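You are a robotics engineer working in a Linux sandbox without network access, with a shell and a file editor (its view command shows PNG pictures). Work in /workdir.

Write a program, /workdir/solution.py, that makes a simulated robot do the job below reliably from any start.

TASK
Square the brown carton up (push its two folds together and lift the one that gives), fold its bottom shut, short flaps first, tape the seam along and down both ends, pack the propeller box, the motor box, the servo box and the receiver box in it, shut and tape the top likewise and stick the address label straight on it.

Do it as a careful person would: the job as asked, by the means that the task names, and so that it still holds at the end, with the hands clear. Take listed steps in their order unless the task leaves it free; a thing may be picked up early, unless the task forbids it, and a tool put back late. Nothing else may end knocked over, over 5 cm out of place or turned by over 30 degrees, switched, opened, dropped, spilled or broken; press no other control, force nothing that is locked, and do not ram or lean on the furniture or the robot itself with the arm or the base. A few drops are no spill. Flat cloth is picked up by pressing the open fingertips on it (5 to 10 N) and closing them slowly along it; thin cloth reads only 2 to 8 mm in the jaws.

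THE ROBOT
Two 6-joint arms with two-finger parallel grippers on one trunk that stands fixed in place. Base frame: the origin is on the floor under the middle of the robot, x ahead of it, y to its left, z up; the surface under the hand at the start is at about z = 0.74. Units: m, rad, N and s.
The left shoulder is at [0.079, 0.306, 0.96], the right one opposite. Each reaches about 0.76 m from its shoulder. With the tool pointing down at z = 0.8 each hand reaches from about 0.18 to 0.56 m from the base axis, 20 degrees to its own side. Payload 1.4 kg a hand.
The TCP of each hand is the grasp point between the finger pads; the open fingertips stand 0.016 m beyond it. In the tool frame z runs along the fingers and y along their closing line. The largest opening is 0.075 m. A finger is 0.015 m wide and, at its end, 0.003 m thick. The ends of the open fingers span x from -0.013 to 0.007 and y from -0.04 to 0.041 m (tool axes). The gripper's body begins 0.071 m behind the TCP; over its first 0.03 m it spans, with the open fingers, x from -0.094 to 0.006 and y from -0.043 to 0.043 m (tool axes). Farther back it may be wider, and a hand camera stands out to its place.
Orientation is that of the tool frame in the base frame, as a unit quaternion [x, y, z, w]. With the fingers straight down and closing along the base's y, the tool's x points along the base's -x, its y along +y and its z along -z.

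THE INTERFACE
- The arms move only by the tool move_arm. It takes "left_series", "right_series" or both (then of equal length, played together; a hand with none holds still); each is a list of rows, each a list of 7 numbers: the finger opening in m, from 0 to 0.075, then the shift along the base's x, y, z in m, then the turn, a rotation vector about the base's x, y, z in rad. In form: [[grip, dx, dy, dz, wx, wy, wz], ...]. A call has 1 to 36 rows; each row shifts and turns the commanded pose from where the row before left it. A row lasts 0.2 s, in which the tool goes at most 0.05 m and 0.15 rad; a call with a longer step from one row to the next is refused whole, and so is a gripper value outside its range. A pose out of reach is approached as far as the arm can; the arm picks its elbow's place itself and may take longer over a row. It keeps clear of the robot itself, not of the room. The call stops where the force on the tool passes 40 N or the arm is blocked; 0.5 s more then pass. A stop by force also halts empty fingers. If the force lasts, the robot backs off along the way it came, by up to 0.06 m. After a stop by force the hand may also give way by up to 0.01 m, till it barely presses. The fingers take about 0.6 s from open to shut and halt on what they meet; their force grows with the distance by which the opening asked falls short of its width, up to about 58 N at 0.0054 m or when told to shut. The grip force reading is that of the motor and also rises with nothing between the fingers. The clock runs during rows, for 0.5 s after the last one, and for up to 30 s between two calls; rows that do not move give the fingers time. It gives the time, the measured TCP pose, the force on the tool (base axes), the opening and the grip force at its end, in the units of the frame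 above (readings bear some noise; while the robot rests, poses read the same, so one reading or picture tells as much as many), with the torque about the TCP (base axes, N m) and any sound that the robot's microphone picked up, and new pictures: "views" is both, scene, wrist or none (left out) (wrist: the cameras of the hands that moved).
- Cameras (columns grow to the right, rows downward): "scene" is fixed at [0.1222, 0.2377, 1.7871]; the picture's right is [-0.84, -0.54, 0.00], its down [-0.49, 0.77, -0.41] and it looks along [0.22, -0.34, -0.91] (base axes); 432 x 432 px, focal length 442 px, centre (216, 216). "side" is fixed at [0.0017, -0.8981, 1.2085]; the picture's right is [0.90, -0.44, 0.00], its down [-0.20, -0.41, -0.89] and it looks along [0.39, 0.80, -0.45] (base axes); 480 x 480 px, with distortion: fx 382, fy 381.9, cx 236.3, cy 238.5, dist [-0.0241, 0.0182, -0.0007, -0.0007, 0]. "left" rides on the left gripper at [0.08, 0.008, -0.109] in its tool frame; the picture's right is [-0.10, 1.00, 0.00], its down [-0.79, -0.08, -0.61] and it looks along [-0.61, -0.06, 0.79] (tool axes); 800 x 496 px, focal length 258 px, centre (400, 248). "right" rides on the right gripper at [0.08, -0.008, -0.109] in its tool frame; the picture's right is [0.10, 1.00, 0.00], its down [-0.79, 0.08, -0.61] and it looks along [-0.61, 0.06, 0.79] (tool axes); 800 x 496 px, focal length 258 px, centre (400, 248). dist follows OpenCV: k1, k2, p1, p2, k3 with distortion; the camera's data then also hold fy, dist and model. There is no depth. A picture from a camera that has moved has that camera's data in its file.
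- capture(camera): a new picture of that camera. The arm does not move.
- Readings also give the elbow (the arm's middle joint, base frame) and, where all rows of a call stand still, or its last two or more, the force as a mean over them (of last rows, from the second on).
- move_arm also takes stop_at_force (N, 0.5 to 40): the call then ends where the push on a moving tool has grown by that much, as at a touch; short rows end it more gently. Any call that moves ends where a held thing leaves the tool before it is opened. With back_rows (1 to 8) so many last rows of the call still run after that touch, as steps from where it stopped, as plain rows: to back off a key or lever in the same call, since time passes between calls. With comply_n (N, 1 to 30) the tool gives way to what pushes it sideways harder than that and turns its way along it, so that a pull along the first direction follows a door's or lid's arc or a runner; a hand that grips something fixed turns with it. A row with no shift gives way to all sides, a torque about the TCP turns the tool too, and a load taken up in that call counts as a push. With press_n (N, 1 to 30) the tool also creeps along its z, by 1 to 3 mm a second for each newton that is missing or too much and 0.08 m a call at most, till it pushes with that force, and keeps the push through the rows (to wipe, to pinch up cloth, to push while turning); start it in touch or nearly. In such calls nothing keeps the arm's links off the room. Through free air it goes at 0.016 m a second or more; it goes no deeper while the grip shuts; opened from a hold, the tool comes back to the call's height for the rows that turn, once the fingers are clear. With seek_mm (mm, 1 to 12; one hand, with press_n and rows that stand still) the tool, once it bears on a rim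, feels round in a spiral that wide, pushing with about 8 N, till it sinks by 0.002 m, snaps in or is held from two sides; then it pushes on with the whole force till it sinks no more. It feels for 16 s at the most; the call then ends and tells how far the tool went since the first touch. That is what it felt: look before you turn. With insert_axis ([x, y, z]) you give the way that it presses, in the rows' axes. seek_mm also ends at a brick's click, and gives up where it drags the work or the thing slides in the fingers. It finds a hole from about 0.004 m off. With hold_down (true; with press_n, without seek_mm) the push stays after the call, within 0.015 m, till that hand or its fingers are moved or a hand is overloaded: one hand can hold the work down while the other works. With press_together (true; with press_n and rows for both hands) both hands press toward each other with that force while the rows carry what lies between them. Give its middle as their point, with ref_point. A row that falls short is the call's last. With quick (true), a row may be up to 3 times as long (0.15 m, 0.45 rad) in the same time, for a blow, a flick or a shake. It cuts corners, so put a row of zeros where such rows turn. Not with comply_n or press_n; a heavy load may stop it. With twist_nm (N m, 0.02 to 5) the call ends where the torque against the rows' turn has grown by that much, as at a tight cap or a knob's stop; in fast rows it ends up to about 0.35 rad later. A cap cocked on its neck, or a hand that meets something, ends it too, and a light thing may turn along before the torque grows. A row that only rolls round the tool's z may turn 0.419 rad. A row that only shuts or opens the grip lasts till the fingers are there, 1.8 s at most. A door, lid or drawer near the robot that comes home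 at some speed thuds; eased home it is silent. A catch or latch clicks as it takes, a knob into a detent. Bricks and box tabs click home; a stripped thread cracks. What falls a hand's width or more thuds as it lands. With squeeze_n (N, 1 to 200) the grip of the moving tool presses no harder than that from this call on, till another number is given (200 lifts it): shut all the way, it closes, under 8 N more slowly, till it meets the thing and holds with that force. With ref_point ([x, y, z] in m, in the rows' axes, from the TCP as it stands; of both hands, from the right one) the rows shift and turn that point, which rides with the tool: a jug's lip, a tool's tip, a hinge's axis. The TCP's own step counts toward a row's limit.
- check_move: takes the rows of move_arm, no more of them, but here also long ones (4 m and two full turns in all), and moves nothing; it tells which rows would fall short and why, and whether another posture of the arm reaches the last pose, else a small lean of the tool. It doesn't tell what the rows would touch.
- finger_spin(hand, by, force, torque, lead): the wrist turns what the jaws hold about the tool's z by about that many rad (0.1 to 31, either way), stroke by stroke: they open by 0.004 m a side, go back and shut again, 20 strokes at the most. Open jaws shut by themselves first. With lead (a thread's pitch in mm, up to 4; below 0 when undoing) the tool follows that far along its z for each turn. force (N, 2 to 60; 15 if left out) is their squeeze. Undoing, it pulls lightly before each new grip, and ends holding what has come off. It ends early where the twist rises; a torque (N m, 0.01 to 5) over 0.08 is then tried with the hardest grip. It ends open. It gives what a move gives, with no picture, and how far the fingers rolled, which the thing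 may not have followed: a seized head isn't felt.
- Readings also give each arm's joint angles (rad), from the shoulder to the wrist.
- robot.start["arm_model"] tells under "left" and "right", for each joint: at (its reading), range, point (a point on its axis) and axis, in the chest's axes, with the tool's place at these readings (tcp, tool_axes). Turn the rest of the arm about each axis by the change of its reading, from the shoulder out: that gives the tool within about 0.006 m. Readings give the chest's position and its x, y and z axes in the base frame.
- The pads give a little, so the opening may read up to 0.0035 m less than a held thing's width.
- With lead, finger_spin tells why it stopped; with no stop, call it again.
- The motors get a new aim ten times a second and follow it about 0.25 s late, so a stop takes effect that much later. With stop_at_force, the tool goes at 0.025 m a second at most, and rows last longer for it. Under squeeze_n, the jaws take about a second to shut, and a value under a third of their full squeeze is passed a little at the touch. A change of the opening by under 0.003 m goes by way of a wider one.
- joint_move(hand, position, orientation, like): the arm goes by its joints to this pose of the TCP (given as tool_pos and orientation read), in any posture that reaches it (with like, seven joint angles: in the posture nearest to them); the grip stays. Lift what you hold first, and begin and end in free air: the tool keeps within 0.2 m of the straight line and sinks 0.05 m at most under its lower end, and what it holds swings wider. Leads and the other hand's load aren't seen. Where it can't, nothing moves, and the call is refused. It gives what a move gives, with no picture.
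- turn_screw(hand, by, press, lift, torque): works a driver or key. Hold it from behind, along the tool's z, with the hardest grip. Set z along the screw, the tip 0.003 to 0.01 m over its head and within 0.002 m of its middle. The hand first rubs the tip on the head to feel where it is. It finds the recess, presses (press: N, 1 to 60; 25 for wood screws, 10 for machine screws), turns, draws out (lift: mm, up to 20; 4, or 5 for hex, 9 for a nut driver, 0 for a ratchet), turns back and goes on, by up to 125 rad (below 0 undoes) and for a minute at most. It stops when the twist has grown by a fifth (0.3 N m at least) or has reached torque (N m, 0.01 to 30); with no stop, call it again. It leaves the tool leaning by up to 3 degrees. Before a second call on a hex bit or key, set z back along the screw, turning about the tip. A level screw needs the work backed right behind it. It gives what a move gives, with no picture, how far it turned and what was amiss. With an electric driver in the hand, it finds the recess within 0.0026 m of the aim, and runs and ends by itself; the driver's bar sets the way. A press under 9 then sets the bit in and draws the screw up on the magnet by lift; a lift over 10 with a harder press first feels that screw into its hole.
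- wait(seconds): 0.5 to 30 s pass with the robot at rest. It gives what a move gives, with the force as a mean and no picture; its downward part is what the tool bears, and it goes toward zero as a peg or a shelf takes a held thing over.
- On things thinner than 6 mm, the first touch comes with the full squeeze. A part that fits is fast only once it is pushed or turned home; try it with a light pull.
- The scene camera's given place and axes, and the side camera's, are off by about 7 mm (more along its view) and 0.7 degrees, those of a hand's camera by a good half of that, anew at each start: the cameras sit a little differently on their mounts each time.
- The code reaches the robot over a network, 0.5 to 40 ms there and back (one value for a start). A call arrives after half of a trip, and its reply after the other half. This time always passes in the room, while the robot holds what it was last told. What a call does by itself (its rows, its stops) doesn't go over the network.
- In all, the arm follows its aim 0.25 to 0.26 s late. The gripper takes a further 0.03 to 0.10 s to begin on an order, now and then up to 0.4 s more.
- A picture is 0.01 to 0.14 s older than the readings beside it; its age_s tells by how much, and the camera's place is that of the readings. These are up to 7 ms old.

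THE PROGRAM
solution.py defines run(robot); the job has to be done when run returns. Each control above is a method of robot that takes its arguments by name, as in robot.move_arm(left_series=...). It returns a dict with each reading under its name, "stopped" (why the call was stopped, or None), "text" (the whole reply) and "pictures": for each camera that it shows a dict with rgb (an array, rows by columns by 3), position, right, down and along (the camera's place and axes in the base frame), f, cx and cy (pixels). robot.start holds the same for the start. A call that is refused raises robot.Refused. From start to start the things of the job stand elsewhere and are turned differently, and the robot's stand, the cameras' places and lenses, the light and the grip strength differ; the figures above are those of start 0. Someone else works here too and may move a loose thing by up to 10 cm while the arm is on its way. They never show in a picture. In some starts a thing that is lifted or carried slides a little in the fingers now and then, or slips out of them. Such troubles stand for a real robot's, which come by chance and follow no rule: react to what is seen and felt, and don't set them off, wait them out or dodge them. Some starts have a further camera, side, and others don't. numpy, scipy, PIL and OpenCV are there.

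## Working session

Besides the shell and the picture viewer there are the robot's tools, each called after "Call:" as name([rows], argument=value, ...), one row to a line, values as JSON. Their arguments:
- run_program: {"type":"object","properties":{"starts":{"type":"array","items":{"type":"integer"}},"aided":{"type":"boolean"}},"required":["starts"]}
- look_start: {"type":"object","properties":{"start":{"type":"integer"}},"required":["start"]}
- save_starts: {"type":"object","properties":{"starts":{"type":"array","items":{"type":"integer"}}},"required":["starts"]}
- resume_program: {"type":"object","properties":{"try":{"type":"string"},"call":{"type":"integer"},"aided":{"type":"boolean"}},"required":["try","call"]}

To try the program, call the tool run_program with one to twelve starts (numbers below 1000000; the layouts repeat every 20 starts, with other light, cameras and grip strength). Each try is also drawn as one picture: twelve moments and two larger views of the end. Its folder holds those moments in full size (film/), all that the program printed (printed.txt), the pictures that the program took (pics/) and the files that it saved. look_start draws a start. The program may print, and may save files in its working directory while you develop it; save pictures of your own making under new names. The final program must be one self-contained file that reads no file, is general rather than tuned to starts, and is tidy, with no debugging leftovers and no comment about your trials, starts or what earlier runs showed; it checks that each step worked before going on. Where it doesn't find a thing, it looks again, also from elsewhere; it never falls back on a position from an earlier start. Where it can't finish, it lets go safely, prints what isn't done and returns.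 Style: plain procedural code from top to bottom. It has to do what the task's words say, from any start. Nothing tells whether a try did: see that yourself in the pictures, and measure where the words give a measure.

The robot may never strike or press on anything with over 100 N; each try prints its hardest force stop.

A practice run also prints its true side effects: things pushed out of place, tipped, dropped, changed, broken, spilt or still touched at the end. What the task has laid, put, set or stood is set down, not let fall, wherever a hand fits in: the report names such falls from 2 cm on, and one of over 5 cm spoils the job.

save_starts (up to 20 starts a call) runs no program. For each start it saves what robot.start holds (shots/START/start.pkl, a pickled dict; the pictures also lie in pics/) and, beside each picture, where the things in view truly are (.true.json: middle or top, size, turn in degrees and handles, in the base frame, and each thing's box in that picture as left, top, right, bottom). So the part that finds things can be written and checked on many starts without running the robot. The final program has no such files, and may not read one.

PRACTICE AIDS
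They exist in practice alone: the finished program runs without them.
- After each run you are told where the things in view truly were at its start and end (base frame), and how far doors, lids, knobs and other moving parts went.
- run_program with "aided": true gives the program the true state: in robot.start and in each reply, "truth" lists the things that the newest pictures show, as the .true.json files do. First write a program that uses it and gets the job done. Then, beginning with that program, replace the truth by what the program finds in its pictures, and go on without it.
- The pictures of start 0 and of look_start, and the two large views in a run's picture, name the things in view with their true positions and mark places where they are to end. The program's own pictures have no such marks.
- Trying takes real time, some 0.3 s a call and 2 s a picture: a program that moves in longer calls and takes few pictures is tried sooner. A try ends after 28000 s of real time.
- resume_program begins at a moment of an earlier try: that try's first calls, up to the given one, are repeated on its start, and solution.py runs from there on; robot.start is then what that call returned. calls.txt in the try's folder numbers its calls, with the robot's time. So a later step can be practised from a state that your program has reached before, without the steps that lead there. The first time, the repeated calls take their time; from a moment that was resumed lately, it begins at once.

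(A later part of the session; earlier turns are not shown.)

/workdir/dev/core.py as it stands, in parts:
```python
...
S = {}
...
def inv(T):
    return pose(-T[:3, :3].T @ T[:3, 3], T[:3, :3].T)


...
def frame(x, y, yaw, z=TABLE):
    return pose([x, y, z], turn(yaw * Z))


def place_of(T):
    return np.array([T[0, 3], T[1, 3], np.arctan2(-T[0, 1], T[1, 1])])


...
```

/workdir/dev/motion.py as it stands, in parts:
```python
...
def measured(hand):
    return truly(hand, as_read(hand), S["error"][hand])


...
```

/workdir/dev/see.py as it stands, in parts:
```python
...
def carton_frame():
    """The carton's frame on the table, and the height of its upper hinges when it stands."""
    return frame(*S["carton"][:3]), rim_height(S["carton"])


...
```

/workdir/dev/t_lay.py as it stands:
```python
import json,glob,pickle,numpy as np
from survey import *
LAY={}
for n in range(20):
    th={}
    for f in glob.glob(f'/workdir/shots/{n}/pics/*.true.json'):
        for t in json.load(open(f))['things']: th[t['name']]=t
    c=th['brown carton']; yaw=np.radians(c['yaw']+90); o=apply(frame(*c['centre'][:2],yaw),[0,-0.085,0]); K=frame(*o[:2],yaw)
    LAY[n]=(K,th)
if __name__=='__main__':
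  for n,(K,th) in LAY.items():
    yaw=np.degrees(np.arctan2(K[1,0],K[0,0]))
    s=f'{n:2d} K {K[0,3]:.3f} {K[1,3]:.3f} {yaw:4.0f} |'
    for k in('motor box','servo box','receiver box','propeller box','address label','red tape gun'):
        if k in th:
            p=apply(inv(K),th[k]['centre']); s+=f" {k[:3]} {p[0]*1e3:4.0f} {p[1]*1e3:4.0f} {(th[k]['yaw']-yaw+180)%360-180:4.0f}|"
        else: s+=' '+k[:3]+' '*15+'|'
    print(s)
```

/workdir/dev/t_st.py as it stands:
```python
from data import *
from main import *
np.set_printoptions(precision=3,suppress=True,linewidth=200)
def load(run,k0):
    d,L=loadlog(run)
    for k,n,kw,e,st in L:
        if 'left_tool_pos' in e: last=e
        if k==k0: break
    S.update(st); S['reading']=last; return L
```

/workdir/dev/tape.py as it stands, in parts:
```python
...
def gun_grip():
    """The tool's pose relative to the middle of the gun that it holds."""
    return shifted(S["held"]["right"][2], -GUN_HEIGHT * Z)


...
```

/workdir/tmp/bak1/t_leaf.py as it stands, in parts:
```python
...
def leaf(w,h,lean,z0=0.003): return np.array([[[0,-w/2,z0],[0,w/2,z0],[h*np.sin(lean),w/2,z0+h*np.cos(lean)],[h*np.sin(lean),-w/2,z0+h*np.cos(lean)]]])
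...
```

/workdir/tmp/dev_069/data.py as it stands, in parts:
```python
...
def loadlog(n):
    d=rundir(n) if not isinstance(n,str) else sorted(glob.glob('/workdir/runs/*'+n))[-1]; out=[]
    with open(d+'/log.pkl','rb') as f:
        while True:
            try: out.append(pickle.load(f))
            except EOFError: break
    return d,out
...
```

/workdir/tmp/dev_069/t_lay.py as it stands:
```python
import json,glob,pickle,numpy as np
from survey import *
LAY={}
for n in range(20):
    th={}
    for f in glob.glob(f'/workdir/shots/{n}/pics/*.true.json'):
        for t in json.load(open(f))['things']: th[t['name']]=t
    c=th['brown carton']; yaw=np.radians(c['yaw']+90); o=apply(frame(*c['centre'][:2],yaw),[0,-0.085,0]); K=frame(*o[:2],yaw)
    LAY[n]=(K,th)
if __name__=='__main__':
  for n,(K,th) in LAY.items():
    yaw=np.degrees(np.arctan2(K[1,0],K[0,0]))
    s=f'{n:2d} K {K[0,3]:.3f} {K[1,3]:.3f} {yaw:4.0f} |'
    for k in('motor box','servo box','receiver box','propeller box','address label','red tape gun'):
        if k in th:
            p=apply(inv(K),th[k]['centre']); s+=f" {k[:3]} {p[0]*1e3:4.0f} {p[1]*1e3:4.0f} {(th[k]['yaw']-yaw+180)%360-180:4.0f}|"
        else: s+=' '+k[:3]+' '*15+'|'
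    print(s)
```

```bash
cd /workdir/dev; ./G 070_start53 645 665 | grep -E "roll|grip" | cut -c1-130; python3 - <<'E'
from t_st import *
import pickle
LEAF=pickle.load(open('/workdir/tmp/leaf.pkl','rb'))
from t_lay import LAY
print([ (n,place_of(inv(LAY[n][0])@frame(*LEAF[n])).round(2).tolist()) for n in range(20)])
for run in ('070_start50','070_start53','070_start40','070_start47','070_start57','070_start48'):
    d,L=loadlog(run); n=0
    for i,(k,nm,kw,e,st) in enumerate(L):
        if 'rip' in str(e.get('heard','')) and st.get('step') in(5,10) and n<2+(st['step']==10)*2 and 'right' in st['held']:
            n+=1; S.update(st); S['reading']=e; G=inv(carton_frame()[0])@measured('right')@inv(gun_grip())
            print(run[-2:],k,e['heard'],'angle %.0f'%(np.degrees(np.arctan2(-G[2,0],-G[1,0]))),'axis',G[:3,2],len(kw['right_series']))
E
python3 mont.py 070_start55 2 500 0 
```

```text
  > grip [-0.003 -0.001  0.005] 0.9661
#651 t=1153 roll<tape_on R e=-3,-0,-12 a=2 F=3,-3,-5 g=21.7 
  > roll (-0.1235, 0.056000000000000015, -90, 120, 0, 0.018) [-0.003 -0.153  0.056] [0.002 0.    0.   ]
#652 t=1154 roll<tape_on R e=-3,-1,-12 a=2 F=3,-2,-6 g=21.7 
  > roll (-0.1235, 0.056000000000000015, -90, 120, 0, 0.008) [-0.001 -0.145  0.055] [0.002 0.    0.   ]
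#653 t=1156 roll<tape_on R e=19,-26,-2 a=16 F=4,-9,-3 g=21.7  !['rip, snap, rip']
  > roll (-0.1235, 0.056000000000000015, -90, 120, 8) [-0.001 -0.13   0.057] [0.003 0.    0.   ]
#656 t=1157 roll<tape_on R e=19,-26,-3 a=16 F=4,-7,-7 g=21.7  !['snap, rip']
  > roll (-0.1235, 0.08800000000000001, -90, 120, 8) [ 0.001 -0.13   0.088] [0.002 0.    0.   ]
#657 t=1159 roll<tape_on R e=17,-22,5 a=12 F=6,-9,-1 g=21.8  !['rip']
  > roll (-0.1235, 0.10200000000000001, -90, 112, 7) [ 0.004 -0.124  0.114] [-0.  0.  0.]
#658 t=1159 roll<tape_on R e=10,-13,-1 a=7 F=0,-0,-4 g=21.8 
  > roll (-0.1235, 0.10800000000000001, -90, 112, 7) [-0.006 -0.1    0.124] [0.004 0.    0.   ]
#659 t=1162 roll<tape_on R e=-5,2,-10 a=4 F=3,-2,-3 g=21.7 
  > roll (-0.1035, 0.10800000000000001, 0, 100, 0, 0.004) [ 0.009 -0.104  0.132] [-0.002  0.     0.   ]
#660 t=1164 roll<tape_on R e=6,1,18 a=4 F=3,-1,7 g=21.7 
  > roll (-0.0995, 0.10800000000000001, 0, 90, 9) [-0.002 -0.099  0.118] [-0.  0.  0.]
#661 t=1166 roll<tape_on R e=10,1,26 a=6 F=2,-1,5 g=21.7  !['rip, rip']
  > roll (-0.07, 0.10800000000000001, 0, 82, 9) [-0.001 -0.071  0.119] [0. 0. 0.]
#662 t=1167 roll<tape_on R e=10,2,28 a=7 F=3,-1,6 g=21.7  !['rip']
  > roll (-0.04, 0.10800000000000001, 0, 80, 9) [-0.001 -0.045  0.118] [0.001 0.    0.   ]
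#665 t=1176 roll<tape_off R e=5,1,18 a=4 F=0,-2,4 g=21.7  !['rip, rip, rip']
  > roll (0.02, 0.10800000000000001, 0, 60, 9) [-0.003  0.013  0.118] [0.003 0.    0.   ]
[(0, [0.28, -0.02, 0.0]), (1, [0.29, 0.01, 0.01]), (2, [0.28, 0.0, 0.01]), (3, [0.26, 0.05, 0.16]), (4, [0.32, -0.02, -0.08]), (5, [0.3, -0.05, -0.21]), (6, [0.26, 0.02, -0.09]), (7, [0.28, 0.0, -0.0]), (8, [0.26, -0.0, -0.03]), (9, [0.27, 0.01, 0.02]), (10, [0.26, 0.03, 0.1]), (11, [0.27, 0.04, 0.05]), (12, [0.26, 0.0, -0.01]), (13, [0.31, 0.06, 0.11]), (14, [0.24, -0.01, -0.14]), (15, [0.28, -0.05, -0.11]), (16, [0.3, -0.03, -0.17]), (17, [0.28, 0.0, -0.01]), (18, [0.27, -0.04, -0.32]), (19, [0.28, 0.0, -0.0])]
50 253 rip angle 122 axis [-1.    -0.008  0.005] 5
50 254 rip angle 114 axis [-1.    -0.004  0.001] 5
50 676 rip, snap, rip angle 122 axis [-1.    -0.014 -0.003] 6
50 679 snap, rip angle 121 axis [-1.    -0.012 -0.005] 5
53 270 rip angle 121 axis [-1.    -0.002  0.011] 5
53 271 rip angle 113 axis [-1.     0.004  0.   ] 5
53 653 rip, snap, rip angle 121 axis [-1.    -0.016  0.002] 6
53 656 snap, rip angle 121 axis [-1.    -0.016 -0.004] 5
40 309 rip angle 121 axis [-1.    -0.005  0.003] 5
40 310 rip angle 114 axis [-1.     0.005 -0.   ] 5
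40 669 rip angle 121 axis [-1.    -0.004  0.   ] 6
40 672 rip angle 121 axis [-1.    -0.011 -0.003] 5
47 327 rip angle 122 axis [-1.    -0.004  0.005] 6
47 330 rip angle 121 axis [-1.    -0.002  0.   ] 5
47 702 rip angle 121 axis [-1.    -0.01   0.004] 6
47 705 rip angle 121 axis [-1.    -0.012  0.002] 5
57 223 rip angle 122 axis [-1.    -0.004  0.003] 6
57 226 rip angle 122 axis [-1.    -0.005 -0.002] 5
57 608 rip angle 122 axis [-1.    -0.01  -0.006] 6
57 611 rip angle 122 axis [-1.    -0.007 -0.006] 5
48 252 rip angle 121 axis [-1.     0.001 -0.002] 6
48 255 rip angle 121 axis [-1.     0.002 -0.005] 5
48 655 rip angle 120 axis [-1.    -0.01  -0.003] 6
48 658 rip angle 120 axis [-1.    -0.011 -0.006] 5
(1000, 810)
```

View /workdir/tmp/m.png

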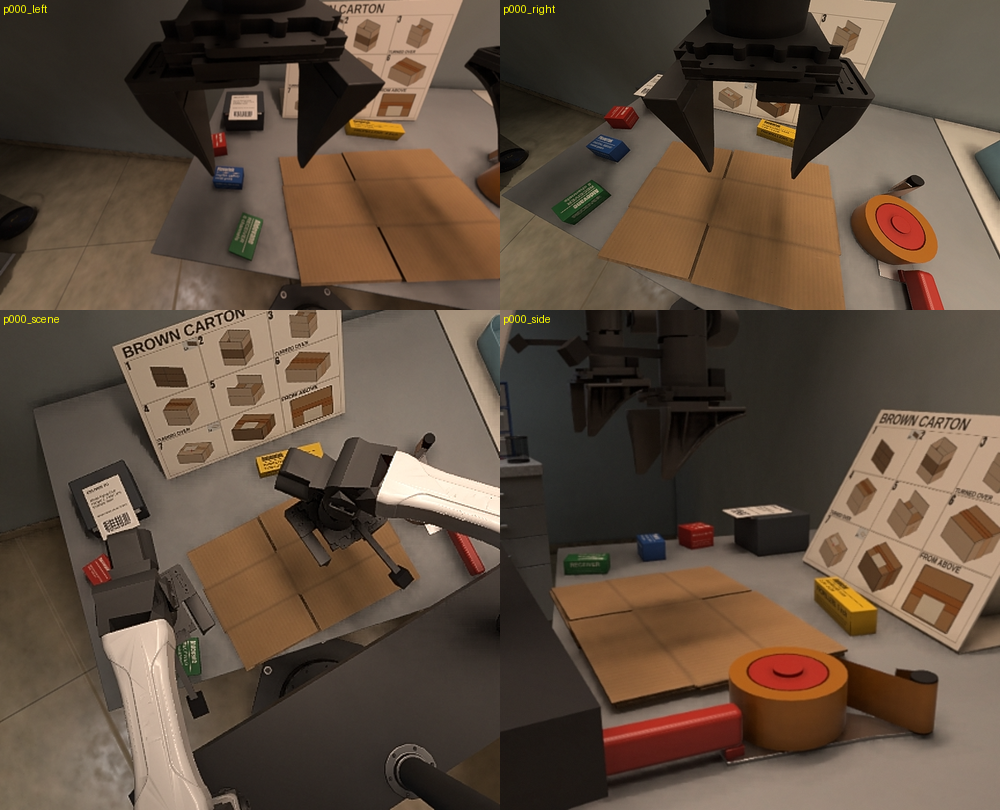

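```bash
cd /workdir/dev; wc -l core.py cam.py body.py motion.py plan.py fit.py survey.py see.py carry.py handle.py flaps.py tape.py pack.py label.py main.py; cat core.py cam.py body.py motion.py
```

```text
  116 core.py
   32 cam.py
   58 body.py
  151 motion.py
  153 plan.py
  186 fit.py
  177 survey.py
  235 see.py
  199 carry.py
  226 handle.py
  119 flaps.py
  148 tape.py
   44 pack.py
   92 label.py
  217 main.py
 2153 total
import numpy as np
import cv2
from scipy.spatial.transform import Rotation

TABLE = 0.74
OPEN = 0.075
HANDS = ("left", "right")
X, Y, Z = np.eye(3)
DEGREE = np.pi / 180
S = {}
DBG = [lambda *a: 0]


def unit(v):
    v = np.asarray(v, float)
    return v / np.linalg.norm(v)


def turn(vec):
    return cv2.Rodrigues(np.asarray(vec, float))[0]


def rot(axis, degrees):
    return turn(unit(axis) * np.radians(degrees))


def rotvec(R):
    return Rotation.from_matrix(R).as_rotvec()


def pose(p, R=np.eye(3)):
    T = np.eye(4)
    T[:3, :3] = R
    T[:3, 3] = p
    return T


def inv(T):
    return pose(-T[:3, :3].T @ T[:3, 3], T[:3, :3].T)


def apply(T, points):
    return np.asarray(points, float) @ T[:3, :3].T + T[:3, 3]


def shifted(T, d):
    return pose(T[:3, 3] + d, T[:3, :3])


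def frame(x, y, yaw, z=TABLE):
    return pose([x, y, z], turn(yaw * Z))


def place_of(T):
    return np.array([T[0, 3], T[1, 3], np.arctan2(-T[0, 1], T[1, 1])])


def aim(z, x):
    """Tool axes with the fingers along z and the camera side toward x."""
    z = unit(z)
    y = unit(np.cross(z, x))
    return np.column_stack([np.cross(y, z), y, z])


def blend(A, B, s):
    return pose(A[:3, 3] + s * (B[:3, 3] - A[:3, 3]), turn(s * rotvec(B[:3, :3] @ A[:3, :3].T)) @ A[:3, :3])


def apart(A, B):
    return np.linalg.norm(B[:3, 3] - A[:3, 3]), np.linalg.norm(rotvec(B[:3, :3] @ A[:3, :3].T))


BASE = {"left": np.array([0.06, 0.3, 0.96]), "right": np.array([0.06, -0.3, 0.96])}
WRIST = np.array([-0.0445, 0.0, -0.1665])
UPPER, FORE, KINK, NECK = 0.264, 0.2523, 0.2403, 0.074
LIMITS = np.array([[-2.5, 2.5], [-1.536, 2.059], [0.035, 3.054], [-1.536, 1.536], [-1.45, 1.45], [-2.059, 2.059]])


def joints(hand, T):
    """Joint angles for a tool pose, and how far (rad) they stay from their ends; below 0 it is out of reach."""
    w = apply(T, WRIST) - BASE[hand]
    yaw = np.arctan2(w[1], w[0])
    R = turn(-yaw * Z) @ T[:3, :3]
    side = np.arcsin(np.clip(R[1, 2], -1, 1))
    pitch = np.arctan2(R[0, 2], R[2, 2])
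    if pitch < -0.5:
        pitch += 2 * np.pi
    local = (turn(pitch * Y) @ turn(-side * X)).T @ R
    roll = np.arctan2(local[1, 0], local[0, 0])
    r = np.hypot(w[0], w[1]) - 0.02 - NECK * np.sin(pitch)
    h = w[2] - NECK * np.cos(pitch)
    c = (r * r + h * h - UPPER ** 2 - FORE ** 2) / (2 * UPPER * FORE)
    bend = np.arccos(np.clip(c, -1, 1))
    shoulder = np.arctan2(r, h) - np.arctan2(FORE * np.sin(bend), UPPER + FORE * np.cos(bend))
    q = np.array([yaw, shoulder, bend + KINK, pitch - shoulder - bend - KINK, side, roll])
    room = min((q - LIMITS[:, 0]).min(), (LIMITS[:, 1] - q).min(), (0.97 - c) * 2)
    return q, room


def links(hand, q):
    """Shoulder, elbow, the two wrist points and the tool pose for these joint angles."""
    Rz = turn(q[0] * Z)
    shoulder = BASE[hand] + Rz @ (0.02 * X)
    elbow = shoulder + Rz @ turn(q[1] * Y) @ (UPPER * Z)
    first = elbow + Rz @ turn((q[1] + q[2] - KINK) * Y) @ (FORE * Z)
    R = Rz @ turn((q[1] + q[2] + q[3]) * Y)
    second = first + R @ (NECK * Z)
    R = R @ turn(-q[4] * X) @ turn(q[5] * Z)
    return shoulder, elbow, first, second, pose(second - R @ WRIST, R)


def jacobian(hand, q):
    """How the TCP's place and turn change with each joint."""
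    T = links(hand, q)[-1]
    near = [links(hand, q + 1e-5 * e)[-1] for e in np.eye(6)]
    return np.column_stack([np.r_[N[:3, 3] - T[:3, 3], rotvec(N[:3, :3] @ T[:3, :3].T)] / 1e-5 for N in near])
from core import *


def view_of(picture):
    """A picture with its camera's pose as a matrix."""
    R = np.column_stack([picture["right"], picture["down"], picture["along"]])
    u, _, vt = np.linalg.svd(R)
    return dict(rgb=picture["rgb"], smooth=cv2.GaussianBlur(picture["rgb"].astype(np.float32), (0, 0), 0.6), T=pose(picture["position"], u @ vt),
                f=picture["f"], fy=picture.get("fy", picture["f"]), c=np.array([picture["cx"], picture["cy"]]) - 0.5, dist=picture.get("dist"))


def project(view, points, T=None):
    T = view["T"] if T is None else T
    p = (np.asarray(points, float) - T[:3, 3]) @ T[:3, :3]
    n = p[..., :2] / np.maximum(p[..., 2:], 0.005)
    if view["dist"] is not None:
        r2 = np.minimum((n ** 2).sum(-1, keepdims=True), 2)
        n = n * (1 + view["dist"][0] * r2 + view["dist"][1] * r2 * r2)
    return n * [view["f"], view["fy"]] + view["c"]


def on_plane(view, pixels, height):
    n = (np.asarray(pixels, float) - view["c"]) / [view["f"], view["fy"]]
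    rays = np.concatenate([n, np.ones(n.shape[:-1] + (1,))], -1) @ view["T"][:3, :3].T
    return view["T"][:3, 3] + rays * ((height - view["T"][2, 3]) / np.minimum(rays[..., 2:], -1e-3))


def sample(image, pixels):
    p = np.asarray(pixels, np.float32)
    flat = p.reshape(-1, p.shape[-2], 2) if p.ndim > 2 else p[None]
    out = cv2.remap(image, flat[..., 0], flat[..., 1], cv2.INTER_LINEAR, borderMode=cv2.BORDER_REPLICATE)
    return out.reshape(p.shape[:-1] + image.shape[2:])
from cam import *


def cuboid(lo, hi):
    return np.array([[x, y, z] for x in (lo[0], hi[0]) for y in (lo[1], hi[1]) for z in (lo[2], hi[2])], float)


def barrel(a, b, radius, n=8):
    R = aim(np.subtract(b, a), [0.31, 0.52, 0.79])
    ring = radius * np.array([np.cos(t) * R[:, 0] + np.sin(t) * R[:, 1] for t in np.arange(n) * 2 * np.pi / n])
    return np.vstack([ring + a, ring + b])


def hand_parts(hand, opening):
    """Convex pieces of a hand, as corner points in the tool frame."""
    parts = []
    for s in (-1, 1):
        g = opening / 2
        parts.append(np.array([[x, s * (g + y), z] for x, y, z in (
            (0.006, 0, 0.016), (-0.011, 0, 0.016), (0.006, 0.003, 0.016), (-0.011, 0.003, 0.016), (0.006, 0.008, -0.008),
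            (0.006, 0, -0.06), (0.006, 0.022, -0.06), (-0.05, 0, -0.045), (-0.05, 0.022, -0.06), (-0.05, 0, -0.06))]))
        parts.append(cuboid((-0.094, s * (g - 0.015), -0.067), (0.006, s * (g + 0.022), -0.056)))
    parts.append(cuboid((-0.078, -0.043, -0.093), (-0.011, 0.043, -0.064)))
    parts.append(barrel((-0.0445, 0, -0.09), (-0.0445, 0, -0.2), 0.031))
    y = 0.008 if hand == "left" else -0.008
    parts.append(barrel((0.083, y, -0.112), (0.1, y, -0.134), 0.018))
    parts.append(barrel((0.09, y, -0.125), (-0.02, 0, -0.14), 0.006, 4))
    return parts


def hand_body(hand, opening):
    """Corner points of the hand behind its fingers, in the tool frame."""
    points = np.vstack(hand_parts(hand, opening))
    return points[points[:, 2] < -0.04]


def arm_parts(hand, T, opening):
    """Convex pieces of a whole arm in the base frame, for this tool pose."""
    q = joints(hand, T)[0]
    shoulder, elbow, first, second, _ = links(hand, q)
    across = turn(q[0] * Z) @ Y
    out = -np.cross(across, unit(second - first))
    bent = elbow + 0.06 * np.cross(unit(first - elbow), across)
    return [apply(T, p) for p in hand_parts(hand, opening)] + [
        barrel(second + 0.03 * out, second + 0.078 * out, 0.033), barrel(first, second + 0.04 * out - 0.03 * unit(second - first), 0.03),
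        barrel(first - 0.035 * across, first + 0.035 * across, 0.035), barrel(first, bent, 0.038),
        barrel(elbow, bent, 0.05), barrel(shoulder, elbow, 0.042)]


def paint(view, parts, grow=0, T=None):
    """The picture's mask of these convex pieces."""
    T = view["T"] if T is None else T
    mask = np.zeros(view["rgb"].shape[:2], np.uint8)
    for part in parts:
        part = part[(part - T[:3, 3]) @ T[:3, 2] > 0.015]
        if len(part) > 2:
            cv2.fillConvexPoly(mask, cv2.convexHull(np.clip(project(view, part, T), -4000, 4000).round().astype(np.int32)), 1)
    return cv2.dilate(mask, cv2.getStructuringElement(cv2.MORPH_ELLIPSE, (2 * grow + 1,) * 2)) if grow else mask
from cam import *

NO_LOAD = np.zeros((0, 4))
TIP = np.array([-0.0025, 0, 0.016])


class Trouble(Exception):
    """A step did not work."""


def require(condition, complaint):
    if not condition:
        raise Trouble(complaint)


def as_read(hand, reading=None):
    r = reading or S["reading"]
    return pose(r[hand + "_tool_pos"], Rotation.from_quat(r[hand + "_orientation"]).as_matrix())


def truly(hand, T, error):
    """Where the tool is when it reads T. error holds six joint offsets and a shift."""
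    return shifted(links(hand, joints(hand, T)[0] + error[:6])[-1], error[6:])


def to_read(hand, T):
    """What the tool reads when it is at T, or as near as the joints' ends allow."""
    error = S["error"][hand]
    return links(hand, np.clip(joints(hand, shifted(T, -error[6:]))[0] - error[:6], *(LIMITS + (0.015, -0.015)).T))[-1]


def measured(hand):
    return truly(hand, as_read(hand), S["error"][hand])


def force(hand):
    return np.array(S["reading"][hand + "_force"])


def gap(hand):
    return S["reading"][hand + "_finger_gap"]


def aimed(hand):
    return truly(hand, S["sent"][hand], S["error"][hand])


def begin(robot):
    S.update(robot=robot, reading=robot.start, error={h: np.zeros(9) for h in HANDS}, grey={}, world={}, things={}, held={}, guesses=[], heard="")
    S["load"] = {h: NO_LOAD for h in HANDS}
    S["sent"] = {h: as_read(h) for h in HANDS}
    S["grip"] = {h: min(OPEN, gap(h)) for h in HANDS}
    S["mount"] = {h: inv(as_read(h)) @ view_of(robot.start["pictures"][h])["T"] for h in HANDS}
    S["mount"].update({c: view_of(p)["T"] for c, p in robot.start["pictures"].items() if c not in HANDS})


def line(A, B, speed=0.2, spin=0.62):
    """The poses, one a row, that lead from A to B."""
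    d, a = apart(A, B)
    n = max(1, int(np.ceil(max(d / (0.2 * speed), a / (0.2 * spin)) - 1e-6)))
    return [blend(A, B, (i + 1) / n) for i in range(n)]


def route(hand, stops, speed=0.2, spin=0.62):
    rows, last = [], aimed(hand)
    for T in stops:
        rows += line(last, T, speed, spin)
        last = T
    return rows


def play(paths, grips=None, **options):
    """Play one pose a row for each hand in paths."""
    n = max(len(p) for p in paths.values())
    paths = {h: list(p) + [p[-1]] * (n - len(p)) for h, p in paths.items()}
    grips = {h: np.broadcast_to((grips or {}).get(h, S["grip"][h]), n) for h in paths}
    for h, path in paths.items():
        require(min(joints(h, T)[1] for T in path) > -0.08, f"the {h} hand cannot reach that far")
    for i in range(0, n, 36):
        series = {}
        for h, path in paths.items():
            rows, last = [], S["sent"][h]
            for T, g in zip(path[i:i + 36], grips[h][i:]):
                T = to_read(h, T)
                d, a = apart(last, T)
                T = blend(last, T, min(1, 0.0499 / (d + 1e-9), 0.1499 / (a + 1e-9)))
                rows.append([float(v) for v in (g, *(T[:3, 3] - last[:3, 3]), *rotvec(T[:3, :3] @ last[:3, :3].T))])
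                last = T
            series[h + "_series"] = rows
            S["sent"][h], S["grip"][h] = last, rows[-1][0]
        S["reading"] = r = S["robot"].move_arm(**series, **options)
        S["heard"] += str(r.get("heard"))
        if r["stopped"] or "short by" in r["text"]:
            for h in paths:
                S["sent"][h] = as_read(h)
            raise Trouble(r["stopped"] or "an arm fell short")


def go(hand, *stops, grip=None, speed=0.2, spin=0.62, **options):
    play({hand: route(hand, stops, speed, spin)}, None if grip is None else {hand: grip}, **options)


def go_both(left, right, grips=None, speed=0.2, spin=0.62, **options):
    """Take both hands through their lists of poses, in step."""
    paths, last = {h: [] for h in HANDS}, {h: aimed(h) for h in HANDS}
    for pair in zip(left, right):
        n = max(len(line(last[h], T, speed, spin)) for h, T in zip(HANDS, pair))
        for h, T in zip(HANDS, pair):
            paths[h] += [blend(last[h], T, (i + 1) / n) for i in range(n)]
            last[h] = T
    play(paths, grips, **options)


def pause(seconds):
    S["reading"] = S["robot"].wait(seconds=seconds)


def settle(goals, within=0.002, tries=3):
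    """Correct what the soft joints leave short of these poses. Gives each hand's lead, the shift that its aim needs."""
    for k in range(tries):
        paths = {}
        for h, T in goals.items():
            now, A = measured(h), aimed(h)
            d, a = apart(now, T)
            if np.linalg.norm(force(h)) > 15:
                continue
            if a > 0.035 and k == 0:
                paths[h] = line(A, pose(A[:3, 3] + T[:3, 3] - now[:3, 3], T[:3, :3] @ now[:3, :3].T @ A[:3, :3]))
            elif d > within:
                paths[h] = line(A, shifted(A, 0.85 * (T[:3, 3] - now[:3, 3])))
        if paths:
            play(paths)
    return {h: aimed(h)[:3, 3] - T[:3, 3] for h, T in goals.items()}


def tip(point, R):
    """The tool pose that has the fingertips' middle at this point."""
    return pose(point - R @ TIP, R)


def fingertip(T):
    return apply(T, TIP)


STIFF = np.array([250, 250, 200, 12, 14, 9])


def bearing(hand, T, push, point=TIP):
    """The aim that makes the soft arm stand at T while that point of the tool pushes with this force."""
    q = joints(hand, T)[0]
    return links(hand, q + jacobian(hand, q).T @ np.r_[push, np.cross(T[:3, :3] @ point, push)] / STIFF)[-1]
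```

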